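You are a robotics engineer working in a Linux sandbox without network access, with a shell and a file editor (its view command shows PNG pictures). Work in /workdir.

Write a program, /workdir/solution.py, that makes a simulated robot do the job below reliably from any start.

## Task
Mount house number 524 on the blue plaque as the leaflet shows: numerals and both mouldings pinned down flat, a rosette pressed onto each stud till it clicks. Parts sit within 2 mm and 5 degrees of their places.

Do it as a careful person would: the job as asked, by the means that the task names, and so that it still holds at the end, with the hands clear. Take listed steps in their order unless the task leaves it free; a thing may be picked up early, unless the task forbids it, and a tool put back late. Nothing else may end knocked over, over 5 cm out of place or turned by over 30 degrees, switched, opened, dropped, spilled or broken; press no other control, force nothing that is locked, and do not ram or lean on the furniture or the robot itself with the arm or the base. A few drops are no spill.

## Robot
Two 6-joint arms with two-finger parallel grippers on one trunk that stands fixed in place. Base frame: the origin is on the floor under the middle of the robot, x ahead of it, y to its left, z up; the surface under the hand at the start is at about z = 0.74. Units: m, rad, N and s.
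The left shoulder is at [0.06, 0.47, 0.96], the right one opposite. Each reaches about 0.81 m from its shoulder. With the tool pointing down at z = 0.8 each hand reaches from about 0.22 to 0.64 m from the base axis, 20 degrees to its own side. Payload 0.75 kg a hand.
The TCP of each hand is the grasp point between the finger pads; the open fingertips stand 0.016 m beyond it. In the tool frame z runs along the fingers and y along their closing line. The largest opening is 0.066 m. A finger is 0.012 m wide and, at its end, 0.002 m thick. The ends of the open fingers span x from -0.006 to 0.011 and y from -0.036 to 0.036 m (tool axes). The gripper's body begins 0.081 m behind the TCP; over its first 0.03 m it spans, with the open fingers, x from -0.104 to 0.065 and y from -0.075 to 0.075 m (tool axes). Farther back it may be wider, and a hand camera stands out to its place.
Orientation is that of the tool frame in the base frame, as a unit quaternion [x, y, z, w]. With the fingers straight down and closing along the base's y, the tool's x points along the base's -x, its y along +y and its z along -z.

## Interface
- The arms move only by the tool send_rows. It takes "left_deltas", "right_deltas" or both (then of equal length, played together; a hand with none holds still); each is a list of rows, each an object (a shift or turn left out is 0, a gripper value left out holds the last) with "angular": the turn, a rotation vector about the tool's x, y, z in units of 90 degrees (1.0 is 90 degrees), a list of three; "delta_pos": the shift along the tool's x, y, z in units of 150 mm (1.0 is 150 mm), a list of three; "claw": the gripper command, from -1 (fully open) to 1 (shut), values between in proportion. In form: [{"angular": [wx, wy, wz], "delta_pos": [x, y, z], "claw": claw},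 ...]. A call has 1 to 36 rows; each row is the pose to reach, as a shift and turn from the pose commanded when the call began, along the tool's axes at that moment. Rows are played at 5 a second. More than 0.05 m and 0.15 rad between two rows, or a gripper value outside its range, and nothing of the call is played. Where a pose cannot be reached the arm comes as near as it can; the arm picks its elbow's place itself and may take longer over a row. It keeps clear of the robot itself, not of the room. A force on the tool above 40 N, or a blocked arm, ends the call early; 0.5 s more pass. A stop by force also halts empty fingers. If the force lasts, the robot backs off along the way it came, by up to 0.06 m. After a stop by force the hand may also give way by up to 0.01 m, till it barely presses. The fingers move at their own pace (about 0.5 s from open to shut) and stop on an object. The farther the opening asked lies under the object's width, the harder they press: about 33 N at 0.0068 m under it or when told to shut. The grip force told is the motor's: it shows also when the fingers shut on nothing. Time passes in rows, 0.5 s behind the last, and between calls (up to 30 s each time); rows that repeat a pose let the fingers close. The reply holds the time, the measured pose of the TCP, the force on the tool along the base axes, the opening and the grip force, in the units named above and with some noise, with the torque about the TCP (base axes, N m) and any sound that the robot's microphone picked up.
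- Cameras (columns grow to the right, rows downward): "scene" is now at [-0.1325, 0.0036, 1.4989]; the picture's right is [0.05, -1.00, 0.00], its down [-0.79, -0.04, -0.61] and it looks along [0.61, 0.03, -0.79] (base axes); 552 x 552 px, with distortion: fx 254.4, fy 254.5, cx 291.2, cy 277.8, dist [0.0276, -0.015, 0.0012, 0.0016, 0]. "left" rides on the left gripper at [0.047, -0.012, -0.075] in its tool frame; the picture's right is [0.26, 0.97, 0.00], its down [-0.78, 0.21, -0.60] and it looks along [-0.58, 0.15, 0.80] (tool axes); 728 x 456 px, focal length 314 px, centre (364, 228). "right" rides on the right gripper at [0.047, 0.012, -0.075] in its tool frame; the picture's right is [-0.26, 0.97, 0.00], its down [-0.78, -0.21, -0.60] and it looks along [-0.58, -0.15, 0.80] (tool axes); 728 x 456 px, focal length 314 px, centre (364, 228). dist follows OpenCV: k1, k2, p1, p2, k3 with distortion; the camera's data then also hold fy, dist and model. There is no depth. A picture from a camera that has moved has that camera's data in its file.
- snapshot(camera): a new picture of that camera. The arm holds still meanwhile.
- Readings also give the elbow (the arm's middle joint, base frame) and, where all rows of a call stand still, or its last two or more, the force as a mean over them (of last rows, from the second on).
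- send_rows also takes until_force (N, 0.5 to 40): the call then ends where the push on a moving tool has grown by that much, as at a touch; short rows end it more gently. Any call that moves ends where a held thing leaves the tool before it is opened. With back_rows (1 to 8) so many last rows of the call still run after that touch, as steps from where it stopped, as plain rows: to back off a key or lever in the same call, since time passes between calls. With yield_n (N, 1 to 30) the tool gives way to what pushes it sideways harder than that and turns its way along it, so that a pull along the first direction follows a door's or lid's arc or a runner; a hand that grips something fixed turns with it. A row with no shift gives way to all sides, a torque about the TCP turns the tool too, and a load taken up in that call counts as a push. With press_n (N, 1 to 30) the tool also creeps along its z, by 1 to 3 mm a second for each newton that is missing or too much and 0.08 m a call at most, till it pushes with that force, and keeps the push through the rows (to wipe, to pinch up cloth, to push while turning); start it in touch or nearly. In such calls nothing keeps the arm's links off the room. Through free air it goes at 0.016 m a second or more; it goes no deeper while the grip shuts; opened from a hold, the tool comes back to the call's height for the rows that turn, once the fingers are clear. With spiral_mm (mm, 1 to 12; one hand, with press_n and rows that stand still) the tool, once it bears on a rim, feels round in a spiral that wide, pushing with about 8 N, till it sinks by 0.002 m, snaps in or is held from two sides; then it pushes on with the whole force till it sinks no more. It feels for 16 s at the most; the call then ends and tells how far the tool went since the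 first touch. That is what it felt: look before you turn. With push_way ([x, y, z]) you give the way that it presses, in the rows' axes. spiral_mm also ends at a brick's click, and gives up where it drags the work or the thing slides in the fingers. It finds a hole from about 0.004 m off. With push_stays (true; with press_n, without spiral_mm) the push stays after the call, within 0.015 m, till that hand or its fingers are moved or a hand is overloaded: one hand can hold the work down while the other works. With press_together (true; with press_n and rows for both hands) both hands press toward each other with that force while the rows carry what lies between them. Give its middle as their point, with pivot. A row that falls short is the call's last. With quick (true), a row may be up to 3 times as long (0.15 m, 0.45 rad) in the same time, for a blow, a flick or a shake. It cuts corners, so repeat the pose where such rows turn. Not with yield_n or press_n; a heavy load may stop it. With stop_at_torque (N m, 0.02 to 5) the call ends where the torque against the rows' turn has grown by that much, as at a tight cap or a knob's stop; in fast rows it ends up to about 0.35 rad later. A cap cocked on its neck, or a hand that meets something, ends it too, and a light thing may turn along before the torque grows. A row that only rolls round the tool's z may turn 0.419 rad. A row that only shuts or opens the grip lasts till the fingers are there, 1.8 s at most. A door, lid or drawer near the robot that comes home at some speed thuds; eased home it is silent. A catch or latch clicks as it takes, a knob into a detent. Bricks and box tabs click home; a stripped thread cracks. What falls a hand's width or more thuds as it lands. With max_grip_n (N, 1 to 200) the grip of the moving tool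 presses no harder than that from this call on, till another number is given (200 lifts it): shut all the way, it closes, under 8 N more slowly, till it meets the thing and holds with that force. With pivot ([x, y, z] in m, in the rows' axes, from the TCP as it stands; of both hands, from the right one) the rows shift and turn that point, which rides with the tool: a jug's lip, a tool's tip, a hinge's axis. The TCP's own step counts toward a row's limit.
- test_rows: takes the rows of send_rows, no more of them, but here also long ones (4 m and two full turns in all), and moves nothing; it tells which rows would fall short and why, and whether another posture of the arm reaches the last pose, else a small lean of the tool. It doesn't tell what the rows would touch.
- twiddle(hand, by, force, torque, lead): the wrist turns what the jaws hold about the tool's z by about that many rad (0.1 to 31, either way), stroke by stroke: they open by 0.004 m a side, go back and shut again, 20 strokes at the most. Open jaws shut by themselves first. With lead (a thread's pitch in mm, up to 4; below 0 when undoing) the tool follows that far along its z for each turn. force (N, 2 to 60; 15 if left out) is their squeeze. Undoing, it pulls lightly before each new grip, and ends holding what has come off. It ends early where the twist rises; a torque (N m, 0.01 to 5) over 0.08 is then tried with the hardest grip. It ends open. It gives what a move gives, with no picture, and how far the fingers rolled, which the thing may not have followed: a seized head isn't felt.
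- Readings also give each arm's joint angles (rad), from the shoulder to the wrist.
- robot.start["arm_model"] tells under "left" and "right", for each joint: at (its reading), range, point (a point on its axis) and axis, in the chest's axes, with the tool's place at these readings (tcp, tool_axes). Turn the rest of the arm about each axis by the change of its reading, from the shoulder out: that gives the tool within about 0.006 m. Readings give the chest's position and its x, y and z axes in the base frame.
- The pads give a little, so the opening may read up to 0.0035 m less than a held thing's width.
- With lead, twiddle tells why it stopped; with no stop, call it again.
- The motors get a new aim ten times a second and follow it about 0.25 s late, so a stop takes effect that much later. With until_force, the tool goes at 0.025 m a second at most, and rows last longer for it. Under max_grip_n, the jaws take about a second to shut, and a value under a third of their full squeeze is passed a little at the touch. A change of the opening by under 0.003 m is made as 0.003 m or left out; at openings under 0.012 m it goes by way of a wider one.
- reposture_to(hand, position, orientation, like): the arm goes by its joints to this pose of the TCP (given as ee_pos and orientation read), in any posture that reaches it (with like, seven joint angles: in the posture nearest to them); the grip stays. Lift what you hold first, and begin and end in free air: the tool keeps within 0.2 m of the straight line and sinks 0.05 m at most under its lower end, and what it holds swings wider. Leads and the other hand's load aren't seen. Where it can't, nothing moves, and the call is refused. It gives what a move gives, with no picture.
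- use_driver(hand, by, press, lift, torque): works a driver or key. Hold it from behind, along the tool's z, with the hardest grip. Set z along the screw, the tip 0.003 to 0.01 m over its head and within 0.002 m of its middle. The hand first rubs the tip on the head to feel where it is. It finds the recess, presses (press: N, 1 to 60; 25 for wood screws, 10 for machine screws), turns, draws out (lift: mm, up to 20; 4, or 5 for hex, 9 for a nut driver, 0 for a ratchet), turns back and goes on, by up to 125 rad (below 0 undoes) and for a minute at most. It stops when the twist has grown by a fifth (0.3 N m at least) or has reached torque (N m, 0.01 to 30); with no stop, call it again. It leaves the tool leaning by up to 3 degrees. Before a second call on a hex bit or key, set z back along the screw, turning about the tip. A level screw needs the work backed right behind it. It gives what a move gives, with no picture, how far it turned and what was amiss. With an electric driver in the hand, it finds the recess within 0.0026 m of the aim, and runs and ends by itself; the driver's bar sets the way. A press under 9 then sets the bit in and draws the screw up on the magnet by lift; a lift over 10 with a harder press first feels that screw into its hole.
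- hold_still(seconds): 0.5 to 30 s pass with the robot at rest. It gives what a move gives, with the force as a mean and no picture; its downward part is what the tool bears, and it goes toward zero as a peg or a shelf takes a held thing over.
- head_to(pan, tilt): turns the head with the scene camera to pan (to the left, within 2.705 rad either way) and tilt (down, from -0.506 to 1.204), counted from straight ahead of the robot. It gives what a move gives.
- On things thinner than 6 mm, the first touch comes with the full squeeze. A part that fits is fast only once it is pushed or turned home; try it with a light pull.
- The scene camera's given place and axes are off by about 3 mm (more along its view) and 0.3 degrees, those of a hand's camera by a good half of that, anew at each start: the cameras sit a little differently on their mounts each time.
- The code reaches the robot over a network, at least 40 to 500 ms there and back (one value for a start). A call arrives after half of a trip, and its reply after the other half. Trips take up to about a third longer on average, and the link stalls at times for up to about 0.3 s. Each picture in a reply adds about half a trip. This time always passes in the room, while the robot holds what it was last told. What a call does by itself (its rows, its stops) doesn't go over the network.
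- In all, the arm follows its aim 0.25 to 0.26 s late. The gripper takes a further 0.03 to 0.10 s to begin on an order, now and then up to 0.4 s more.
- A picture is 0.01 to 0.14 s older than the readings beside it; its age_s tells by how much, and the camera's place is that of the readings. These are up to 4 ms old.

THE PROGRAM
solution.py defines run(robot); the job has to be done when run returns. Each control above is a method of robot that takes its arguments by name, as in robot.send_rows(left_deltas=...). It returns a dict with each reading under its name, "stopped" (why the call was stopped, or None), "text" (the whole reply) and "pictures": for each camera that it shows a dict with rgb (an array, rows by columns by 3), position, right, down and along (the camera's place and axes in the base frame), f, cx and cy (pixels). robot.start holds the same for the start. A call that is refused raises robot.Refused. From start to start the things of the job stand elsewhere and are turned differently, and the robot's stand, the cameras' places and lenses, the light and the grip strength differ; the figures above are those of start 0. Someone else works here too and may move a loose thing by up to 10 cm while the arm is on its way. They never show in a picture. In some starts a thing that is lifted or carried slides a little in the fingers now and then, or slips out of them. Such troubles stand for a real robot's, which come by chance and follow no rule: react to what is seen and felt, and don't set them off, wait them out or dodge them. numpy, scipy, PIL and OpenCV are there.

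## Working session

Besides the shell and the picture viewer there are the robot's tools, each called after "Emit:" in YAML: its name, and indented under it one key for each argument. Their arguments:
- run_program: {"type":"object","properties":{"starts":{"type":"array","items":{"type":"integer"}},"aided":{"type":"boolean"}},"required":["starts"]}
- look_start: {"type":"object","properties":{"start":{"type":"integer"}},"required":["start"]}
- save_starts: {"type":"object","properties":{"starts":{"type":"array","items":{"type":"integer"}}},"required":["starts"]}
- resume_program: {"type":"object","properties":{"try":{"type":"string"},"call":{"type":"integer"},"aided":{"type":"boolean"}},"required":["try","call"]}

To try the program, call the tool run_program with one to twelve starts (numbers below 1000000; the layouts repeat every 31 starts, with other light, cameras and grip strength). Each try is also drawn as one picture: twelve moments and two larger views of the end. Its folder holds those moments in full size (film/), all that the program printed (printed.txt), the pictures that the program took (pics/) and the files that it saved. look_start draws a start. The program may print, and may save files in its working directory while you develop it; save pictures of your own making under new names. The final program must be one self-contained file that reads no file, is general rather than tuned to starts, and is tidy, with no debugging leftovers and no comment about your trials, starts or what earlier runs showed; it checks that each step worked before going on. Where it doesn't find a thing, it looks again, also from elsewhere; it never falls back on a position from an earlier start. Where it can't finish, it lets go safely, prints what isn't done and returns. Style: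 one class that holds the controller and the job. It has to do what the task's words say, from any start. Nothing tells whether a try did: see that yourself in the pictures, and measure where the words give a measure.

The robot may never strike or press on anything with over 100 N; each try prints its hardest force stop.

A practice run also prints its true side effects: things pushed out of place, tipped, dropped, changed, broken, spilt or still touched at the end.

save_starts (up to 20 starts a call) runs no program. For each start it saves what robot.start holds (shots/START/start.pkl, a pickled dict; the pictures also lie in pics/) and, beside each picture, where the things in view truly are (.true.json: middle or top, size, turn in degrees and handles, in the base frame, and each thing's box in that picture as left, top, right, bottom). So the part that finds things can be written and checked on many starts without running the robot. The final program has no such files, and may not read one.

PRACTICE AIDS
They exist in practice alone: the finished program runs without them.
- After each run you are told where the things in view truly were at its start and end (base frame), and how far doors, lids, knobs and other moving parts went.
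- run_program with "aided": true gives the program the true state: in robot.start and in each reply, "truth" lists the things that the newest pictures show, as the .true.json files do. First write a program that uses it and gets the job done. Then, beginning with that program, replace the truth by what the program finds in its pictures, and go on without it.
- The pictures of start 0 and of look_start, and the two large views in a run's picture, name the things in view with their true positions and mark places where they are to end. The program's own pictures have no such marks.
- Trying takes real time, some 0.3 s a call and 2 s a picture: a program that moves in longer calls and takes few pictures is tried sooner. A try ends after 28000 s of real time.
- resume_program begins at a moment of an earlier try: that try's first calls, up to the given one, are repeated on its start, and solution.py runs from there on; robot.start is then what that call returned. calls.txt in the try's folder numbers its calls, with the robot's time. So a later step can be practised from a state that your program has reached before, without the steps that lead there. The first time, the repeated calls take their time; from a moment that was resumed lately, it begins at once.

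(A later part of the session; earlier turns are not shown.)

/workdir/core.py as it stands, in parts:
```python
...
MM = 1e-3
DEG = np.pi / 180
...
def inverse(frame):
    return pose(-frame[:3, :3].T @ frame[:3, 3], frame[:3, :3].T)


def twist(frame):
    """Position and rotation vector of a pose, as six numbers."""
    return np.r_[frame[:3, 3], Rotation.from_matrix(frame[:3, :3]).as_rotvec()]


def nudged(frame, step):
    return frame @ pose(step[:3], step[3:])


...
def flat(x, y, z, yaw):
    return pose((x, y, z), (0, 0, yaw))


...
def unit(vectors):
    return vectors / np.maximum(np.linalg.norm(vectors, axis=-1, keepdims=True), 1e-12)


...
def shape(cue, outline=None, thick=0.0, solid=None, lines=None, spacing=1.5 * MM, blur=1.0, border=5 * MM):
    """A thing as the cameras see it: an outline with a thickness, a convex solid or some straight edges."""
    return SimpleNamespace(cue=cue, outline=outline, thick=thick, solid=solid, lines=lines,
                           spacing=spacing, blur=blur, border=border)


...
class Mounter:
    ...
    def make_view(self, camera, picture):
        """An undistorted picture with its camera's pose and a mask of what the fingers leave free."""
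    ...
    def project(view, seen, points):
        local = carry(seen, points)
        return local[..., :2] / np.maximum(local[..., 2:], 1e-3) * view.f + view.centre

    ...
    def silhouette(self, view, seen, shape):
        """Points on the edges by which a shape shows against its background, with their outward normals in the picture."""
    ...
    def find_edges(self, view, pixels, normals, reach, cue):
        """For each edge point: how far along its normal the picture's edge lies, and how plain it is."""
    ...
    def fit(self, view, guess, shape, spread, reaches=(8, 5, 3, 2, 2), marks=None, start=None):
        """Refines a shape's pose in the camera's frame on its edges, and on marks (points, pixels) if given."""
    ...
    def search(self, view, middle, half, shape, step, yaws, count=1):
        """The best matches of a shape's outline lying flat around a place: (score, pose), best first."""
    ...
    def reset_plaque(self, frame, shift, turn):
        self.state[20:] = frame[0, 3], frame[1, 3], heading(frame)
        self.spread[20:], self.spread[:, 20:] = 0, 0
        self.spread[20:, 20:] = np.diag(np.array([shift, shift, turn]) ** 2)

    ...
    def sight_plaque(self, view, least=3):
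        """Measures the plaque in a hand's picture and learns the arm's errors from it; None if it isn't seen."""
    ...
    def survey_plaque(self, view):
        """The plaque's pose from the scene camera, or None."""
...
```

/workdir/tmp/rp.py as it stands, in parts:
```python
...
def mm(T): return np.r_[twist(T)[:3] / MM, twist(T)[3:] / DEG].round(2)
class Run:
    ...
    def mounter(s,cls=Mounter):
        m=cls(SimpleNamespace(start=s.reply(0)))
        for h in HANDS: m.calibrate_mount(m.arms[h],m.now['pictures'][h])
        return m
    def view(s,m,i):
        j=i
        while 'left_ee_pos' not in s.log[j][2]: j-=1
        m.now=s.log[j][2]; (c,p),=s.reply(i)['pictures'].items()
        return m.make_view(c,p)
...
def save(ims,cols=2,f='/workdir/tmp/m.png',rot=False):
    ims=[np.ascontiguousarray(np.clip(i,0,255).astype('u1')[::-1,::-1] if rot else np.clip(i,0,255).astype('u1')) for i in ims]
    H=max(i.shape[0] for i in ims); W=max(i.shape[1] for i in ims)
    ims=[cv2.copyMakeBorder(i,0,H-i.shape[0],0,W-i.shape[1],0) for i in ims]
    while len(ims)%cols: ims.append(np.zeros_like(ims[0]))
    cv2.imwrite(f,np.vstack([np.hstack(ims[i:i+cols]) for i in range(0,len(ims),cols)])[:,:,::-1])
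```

Emit:
run_program:
  starts: [2]
  aided: true

```text
start 2: the program ran to its end; ended at 815 s after 370 calls; force stops 0; side effects: none; picture: runs/016_start2/film.png
truly, at the start (base frame, m): blue house plaque middle [0.441, 0.062, 0.752], turned 144.0 degrees; numeral five middle [0.571, 0.343, 0.755], turned -93.0 degrees; numeral two middle [0.463, 0.385, 0.755], turned -93.0 degrees; numeral four middle [0.58, 0.499, 0.755], turned -93.0 degrees; gold moulding middle [0.567, -0.208, 0.755], turned -5.0 degrees; gold moulding middle [0.561, -0.263, 0.755], turned -5.0 degrees; gold rosette middle [0.468, -0.329, 0.75], turned 85.0 degrees; gold rosette middle [0.525, -0.335, 0.75], turned 85.0 degrees; gold rosette middle [0.583, -0.34, 0.75], turned 85.0 degrees; gold rosette middle [0.641, -0.346, 0.75], turned 85.0 degrees; trim tray middle [0.56, -0.278, 0.747], turned -95.0 degrees; orange t-shirt middle [0.497, -0.54, 0.775], its own corners (two of the hem, then the upper outer ends) [[0.416, -0.535, 0.742], [0.492, -0.517, 0.741], [0.513, -0.638, 0.741], [0.436, -0.467, 0.743]], the middle of its top edge [0.589, -0.593, 0.742], 17% lying open
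truly, at the end (base frame, m): blue house plaque middle [0.441, 0.062, 0.752], turned 144.0 degrees; numeral five middle [0.571, 0.343, 0.755], turned -93.0 degrees; numeral two middle [0.463, 0.385, 0.755], turned -93.0 degrees; numeral four middle [0.58, 0.499, 0.755], turned -93.0 degrees; gold moulding middle [0.567, -0.208, 0.755], turned -5.0 degrees; gold moulding middle [0.561, -0.263, 0.755], turned -5.0 degrees; gold rosette middle [0.468, -0.329, 0.75], turned 85.0 degrees; gold rosette middle [0.525, -0.335, 0.75], turned 85.0 degrees; gold rosette middle [0.583, -0.34, 0.75], turned 85.0 degrees; gold rosette middle [0.641, -0.346, 0.75], turned 85.0 degrees; numeral three middle [0.468, 0.468, 0.755], turned -93.0 degrees; numeral tray middle [0.521, 0.424, 0.747], turned -93.0 degrees; trim tray middle [0.56, -0.278, 0.747], turned -95.0 degrees; numeral seven middle [0.575, 0.421, 0.755], turned -93.0 degrees; orange t-shirt middle [0.497, -0.54, 0.775], its own corners (two of the hem, then the upper outer ends) [[0.416, -0.535, 0.742], [0.492, -0.517, 0.741], [0.513, -0.638, 0.741], [0.436, -0.467, 0.743]], the middle of its top edge [0.589, -0.593, 0.742], 17% lying open
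[446.89  70.52 758.    -0.    -0.   144.01]
left 0.002 rms [[1.06, 1.77, 0.14], [0.84, 1.06, 0.08], [0.6, 1.74, 0.07], [1.05, 1.22, 0.12]] [[2.0, 15.0, 5.0, 2.0, 3.0, 3.0], [2.0, 13.0, 6.0, 2.0, 1.0, 2.0]]
left 0.001 rms [[0.68, 1.29, 0.12], [1.22, 1.57, 0.1], [1.31, 1.75, 0.09], [1.34, 1.67, 0.11]] [[1.0, 16.0, 5.0, 2.0, 3.0, 3.0], [1.0, 13.0, 3.0, 3.0, 3.0, 2.0]]
left 0.004 rms [[1.83, 1.02, 0.1], [0.74, 0.98, 0.11], [0.78, 0.6, 0.1], [0.99, 1.07, 0.1]] [[3.0, 15.0, 12.0, 1.0, 3.0, 7.0], [2.0, 13.0, 2.0, 4.0, 12.0, 6.0]]
left 0.002 rms [[1.02, 1.23, 0.21], [0.65, 0.73, 0.12], [0.99, 0.59, 0.13], [0.67, 0.55, 0.12]] [[3.0, 9.0, 9.0, 1.0, 3.0, 3.0], [1.0, 13.0, 3.0, 3.0, 4.0, 1.0]]
left 0.001 rms [[0.89, 0.83, 0.14], [0.85, 0.92, 0.14], [0.62, 0.92, 0.14], [1.01, 0.89, 0.13]] [[1.0, 12.0, 5.0, 1.0, 3.0, 1.0], [2.0, 13.0, 3.0, 3.0, 1.0, 3.0]]
left 0.004 rms [[1.12, 0.53, 0.15], [0.89, 0.95, 0.09], [0.79, 0.35, 0.07], [0.97, 0.95, 0.08]] [[1.0, 9.0, 11.0, 2.0, 3.0, 2.0], [5.0, 13.0, 3.0, 3.0, 5.0, 8.0]]
right 0.002 rms [[0.98, 0.42, 0.15], [0.66, 0.68, 0.11], [0.53, 0.55, 0.07], [0.85, 0.79, 0.09]] [[2.0, 14.0, 8.0, 2.0, 3.0, 2.0], [3.0, 13.0, 3.0, 4.0, 5.0, 2.0]]
right 0.001 rms [[1.09, 1.28, 0.2], [1.05, 0.82, 0.13], [1.36, 1.2, 0.13], [1.5, 1.59, 0.11]] [[3.0, 15.0, 3.0, 3.0, 3.0, 4.0], [2.0, 13.0, 1.0, 4.0, 2.0, 2.0]]
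right 0.004 rms [[1.11, 1.25, 0.14], [0.98, 1.39, 0.12], [0.97, 0.83, 0.15], [0.82, 0.98, 0.21]] [[4.0, 15.0, 10.0, 2.0, 3.0, 4.0], [2.0, 13.0, 2.0, 4.0, 7.0, 3.0]]
right 0.002 rms [[1.09, 1.48, 0.15], [1.04, 1.09, 0.16], [1.28, 1.1, 0.17], [0.66, 0.99, 0.09]] [[4.0, 20.0, 7.0, 3.0, 3.0, 4.0], [2.0, 13.0, 3.0, 1.0, 4.0, 2.0]]
right 0.001 rms [[1.32, 1.34, 0.06], [1.0, 0.78, 0.16], [1.01, 0.87, 0.22], [1.27, 1.41, 0.12]] [[3.0, 18.0, 6.0, 3.0, 3.0, 7.0], [2.0, 13.0, 1.0, 2.0, 5.0, 3.0]]
right 0.004 rms [[0.99, 1.32, 0.21], [1.45, 1.17, 0.13], [1.15, 2.66, 0.19], [1.11, 1.25, 0.13]] [[4.0, 20.0, 6.0, 2.0, 3.0, 2.0], [2.0, 13.0, 4.0, 5.0, 3.0, 5.0]]
```

```bash
cd /workdir
cd tmp && python3 - <<'E'
from rp import *
r=Run(8)
I=lambda c:cv2.imread(r.files[c,'right'])[:,:,::-1]
Z=lambda im,x,y,h:cv2.resize(cv2.copyMakeBorder(im,99,99,99,99,0)[int(y)-h+99:int(y)+h+99,int(x)-h+99:int(x)+h+99],(390,390),interpolation=cv2.INTER_CUBIC)
k=1/.55
save([Z(I(49),(884-800)*k,(305-251)*k,45),Z(I(49),(976-800)*k,(280-251)*k,45),Z(I(61),(1475-1200)*k,(658-502)*k,40),Z(I(44),40*k,(346-251)*k,45),
Z(I(59),(989-800)*k,(572-502)*k,42),Z(I(63),201*k,(839-753)*k,42),Z(I(66),(612-400)*k,(843-753)*k,35),Z(I(59),(1040-800)*k,(681-502)*k,28)],4)
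E
```

```text
(no output)
```

View /workdir/tmp/m.png

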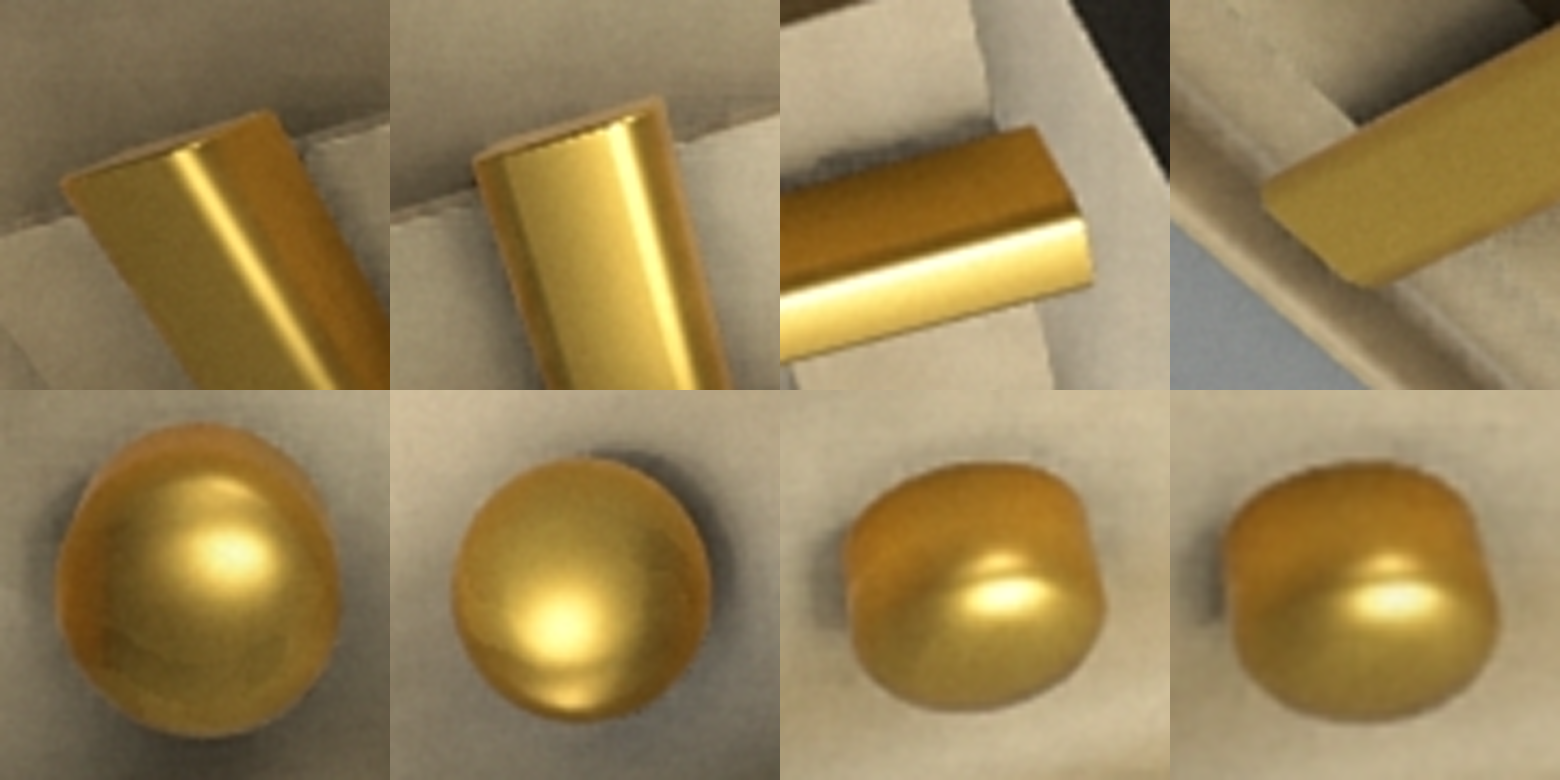

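```bash
cd /workdir/tmp && cat > m1.py <<'E'
from rp import *
from scipy.optimize import least_squares, minimize
r=Run(8); m=r.mounter()
f = m.survey_plaque(m.make_view('scene', m.now['pictures']['scene'])); m.reset_plaque(f, .006, .03)
for k in r.kept:
    if k['tag']=='plaque' or k['call'] in (37,44): m.sight_plaque(r.view(m,k['call']))
vs=[r.view(m,k['call']) for k in r.kept if k['tag']=='trim']
def bar(L=230,W=12,H=10,c=2): return np.array([(x*L/2,y*(W/2-cc),z) for x in(-1,1) for y in(-1,1) for cc,z in((c,0),(0,-c),(0,-H))])*MM
def cap(R=10,h=4,r2=8,z2=2,r3=4,z3=.4,H=12):
    a=np.arange(24)*np.pi/12
    return np.array([(rr*np.cos(t),rr*np.sin(t),z) for rr,z in((R,-H),(R,-h),(r2,-z2),(r3,-z3)) for t in a]+[(0,0,0)])*MM
rect=np.array([(-115,-6),(115,-6),(115,6),(-115,6)])*MM; disc=np.c_[np.cos(np.arange(24)*np.pi/12),np.sin(np.arange(24)*np.pi/12)]*.0105
print([(round(s,2),mm(T)[[0,1,5]]) for s,T in m.search(vs[0],(.55,-.33,.761),(.2,.2),shape(goldness,rect),2*MM,np.arange(0,180,2)*DEG,6)])
cs=m.search(vs[0],(.55,-.33,.75),(.2,.2),shape(goldness,disc),1.5*MM,[0],8); print([(round(s,2),mm(T)[[0,1]]) for s,T in cs])
def gather(T,sh,sp):
    obs=[]
    for v in vs:
        g=inverse(v.camera)@T
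        if g[2,3]<.03: continue
        f=m.fit(v,g,sh,sp,(10,8,5,3,2,2))
        if f.count>20 and f.support>.6: obs.append((v,f.seen)); print('   ',round(f.support,2),f.count,mm(v.camera@f.seen))
    return obs
def refine(groups,make,p0,prior):
    for it in range(3):
        sh=shape(goldness,solid=make(*p0),spacing=1e-3); E=[]
        for g in groups:
            for v,S in g:
                P,u,n=m.silhouette(v,S,sh); off,pl=m.find_edges(v,u,n,3,goldness); ok=(pl>.4)&(np.abs(off)<2.5); E.append(u[ok]+off[ok,None]*n[ok])
        nv=len(E); k=len(p0)
        def res(x):
            sol=make(*(p0+x[:k]*1e3)); o=[x[:k]*1e3/prior]; j=0
            for g in groups:
                W=[]
                for v,S in g:
                    S=nudged(S,x[k+6*j:k+6*j+6]); px=m.project(v,S,sol); h=px[cv2.convexHull(px.astype('f4'),returnPoints=False)[:,0]]
                    d=unit(np.roll(h,-1,0)-h); nn=d[:,[1,0]]*[1,-1]; o.append(((E[j][:,None]-h)*nn).sum(2).max(1)/.6); W.append(twist(v.camera@S)); j+=1
                W=np.array(W); o+=[((W[:,:3]-W[:,:3].mean(0))/[.0007,.0007,.0004]).ravel(),W[:,3:5].ravel()/.004,(W[:,5]-W[:,5].mean())/.004]
            return np.concatenate(o)
        s=least_squares(res,np.zeros(k+6*nv),loss='soft_l1',x_scale=1e-3,max_nfev=12,diff_step=None); p0=p0+s.x[:k]*1e3; j=0
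        for g in groups:
            for i,(v,S) in enumerate(g): g[i]=(v,nudged(S,s.x[k+6*j:k+6*j+6])); j+=1
        print(p0.round(2),[np.mean([mm(v.camera@S) for v,S in g],0).round(1) for g in groups])
sh=shape(goldness,solid=bar(),spacing=2e-3)
gs=[gather(flat(x-.008,y-.005,.765,9*DEG),sh,[.004,.004,.002,.003,.003,.02]) for x,y in((.567,-.276),(.575,-.331))]
refine(gs,bar,np.array([230,12,10,2.]),np.array([2,1,1,1.]))
sh=shape(goldness,solid=cap(),spacing=1e-3)
gs=[gather(flat(x-.008,y-.005,.756,0),sh,[.005,.005,.002,.003,.003,.003]) for x,y in((.5,-.418),(.558,-.409))]
refine(gs,cap,np.array([10,4,8,2,4,.4,12.]),np.array([1,2,.01,2,.01,.5,.2]))
E
time python3 m1.py
```

```text
[(np.float64(0.85), array([ 558., -336.,    8.])), (np.float64(0.84), array([ 542., -338.,    8.])), (np.float64(0.84), array([ 514., -342.,    8.])), (np.float64(0.83), array([ 500., -344.,    8.])), (np.float64(0.81), array([ 564., -280.,    8.])), (np.float64(0.8), array([ 536., -284.,    8.]))]
[(np.float64(0.88), array([ 545.5, -412.5])), (np.float64(0.87), array([ 488.5, -420. ])), (np.float64(0.81), array([ 602.5, -403.5])), (np.float64(0.78), array([ 658., -396.])), (np.float64(0.52), array([ 526. , -520.5])), (np.float64(0.51), array([ 707.5, -435. ])), (np.float64(0.5), array([ 679. , -319.5])), (np.float64(0.49), array([ 671.5, -262.5]))]
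    0.93 200 [ 555.38 -280.75  764.81   -0.01    0.02    8.1 ]
    0.96 197 [ 558.05 -281.85  764.98    0.      0.      8.11]
    0.95 163 [ 562.68 -279.6   764.02    0.02   -0.      8.11]
    0.81 143 [ 556.36 -281.14  763.88    0.01    0.04    8.11]
    0.97 137 [ 558.18 -281.61  765.09   -0.      0.01    8.06]
    0.91 189 [ 547.42 -283.53  755.03   -0.09    0.04    8.03]
    0.85 213 [ 560.66 -281.8   759.19   -0.04   -0.      8.05]
    0.94 211 [ 557.56 -281.08  764.46   -0.      0.03    8.26]
    0.99 140 [ 557.39 -280.7   764.38    0.      0.03    8.23]
    0.96 22 [ 558.8  -279.75  765.26   -0.      0.02    8.14]
    0.62 122 [ 557.08 -281.7   765.31   -0.      0.03    8.31]
    1.0 35 [ 559.1  -281.62  766.86    0.      0.02    8.43]
    0.76 185 [ 565.94 -335.22  762.31   -0.04   -0.01    8.09]
    0.98 154 [ 565.76 -335.94  762.81    0.02    0.02    8.15]
    1.0 171 [ 564.45 -334.97  763.77   -0.      0.01    8.09]
    0.94 103 [ 565.17 -335.09  764.67    0.     -0.03    8.01]
    1.0 158 [ 565.97 -335.58  763.3     0.01    0.01    8.12]
    0.98 130 [ 564.23 -333.6   765.25    0.     -0.      7.97]
    0.9 190 [ 564.17 -334.37  766.67    0.     -0.02    8.09]
    0.86 213 [ 566.08 -335.69  763.15   -0.      0.04    8.17]
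    0.87 142 [ 565.25 -335.06  764.63    0.     -0.      8.26]
    0.97 57 [ 565.03 -334.25  764.56   -0.      0.02    8.14]
    1.0 51 [ 564.31 -334.63  765.17   -0.      0.05    8.19]
    0.97 144 [ 565.05 -336.39  765.62   -0.      0.07    8.16]
    0.98 132 [ 567.01 -336.    767.17    0.     -0.01    8.28]
    1.0 42 [ 566.74 -334.36  765.98   -0.      0.02    8.11]
[229.06  11.66  10.24   1.54] [array([ 556.5, -281.1,  763.9,   -0. ,    0. ,    8.2]), array([ 565.8, -335.3,  765.5,   -0. ,    0. ,    8.1])]
[228.81  11.6   10.23   1.49] [array([ 556.6, -281.2,  764.3,   -0.1,    0. ,    8.1]), array([ 565. , -334.8,  764.9,   -0.1,    0. ,    8.1])]
[228.91  11.59  10.22   1.45] [array([ 556.8, -281.1,  764.4,   -0.3,    0.1,    8.1]), array([ 564.7, -334.7,  764.9,   -0.2,   -0. ,    8.1])]
    1.0 88 [ 489.02 -421.49  754.55   -0.      0.      0.  ]
    1.0 94 [ 490.49 -419.05  756.19   -0.02    0.01   -0.  ]
    0.91 86 [ 487.63 -419.91  757.77   -0.03   -0.01    0.  ]
    0.88 77 [ 488.88 -421.02  754.95   -0.      0.01   -0.  ]
    0.93 82 [ 488.61 -420.97  756.12   -0.      0.     -0.  ]
    0.97 85 [ 488.9  -421.94  756.1    -0.     -0.      0.  ]
    1.0 88 [ 489.95 -421.66  756.41    0.01   -0.     -0.  ]
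    0.99 87 [ 546.37 -413.38  754.5     0.     -0.      0.  ]
    0.74 70 [ 545.92 -412.52  755.84   -0.01   -0.      0.  ]
    0.89 25 [ 548.22 -412.7   755.8    -0.     -0.      0.  ]
    1.0 94 [ 547.42 -410.94  756.37   -0.02    0.      0.  ]
    0.99 87 [ 546.16 -412.83  755.82    0.     -0.01   -0.  ]
    0.92 81 [ 545.74 -412.86  756.24   -0.     -0.01   -0.  ]
    1.0 45 [ 546.44 -413.55  755.4     0.      0.      0.  ]
    0.99 87 [ 547.17 -413.41  756.53    0.01   -0.01   -0.  ]
    0.99 87 [ 544.92 -412.27  756.86   -0.     -0.02   -0.  ]
[ 9.89  3.41  8.    1.07  4.    0.4  12.01] [array([ 489. , -421.4,  755.5,    0. ,   -0. ,   -0.8]), array([ 546.4, -413. ,  755.6,    0. ,   -0. ,    0.4])]
[ 9.88  3.37  8.    1.06  4.    0.4  12.02] [array([ 489. , -421.4,  755.5,    0. ,   -0. ,   -1.7]), array([ 546.4, -413. ,  755.6,    0. ,   -0. ,    0.7])]
[ 9.88  3.37  8.01  1.06  4.    0.4  12.02] [array([ 489. , -421.4,  755.4,    0. ,   -0. ,   -2.6]), array([ 546.4, -413. ,  755.6,    0. ,   -0. ,    0.8])]
real	0m37.523s
user	0m47.432s
sys	0m0.328s
```

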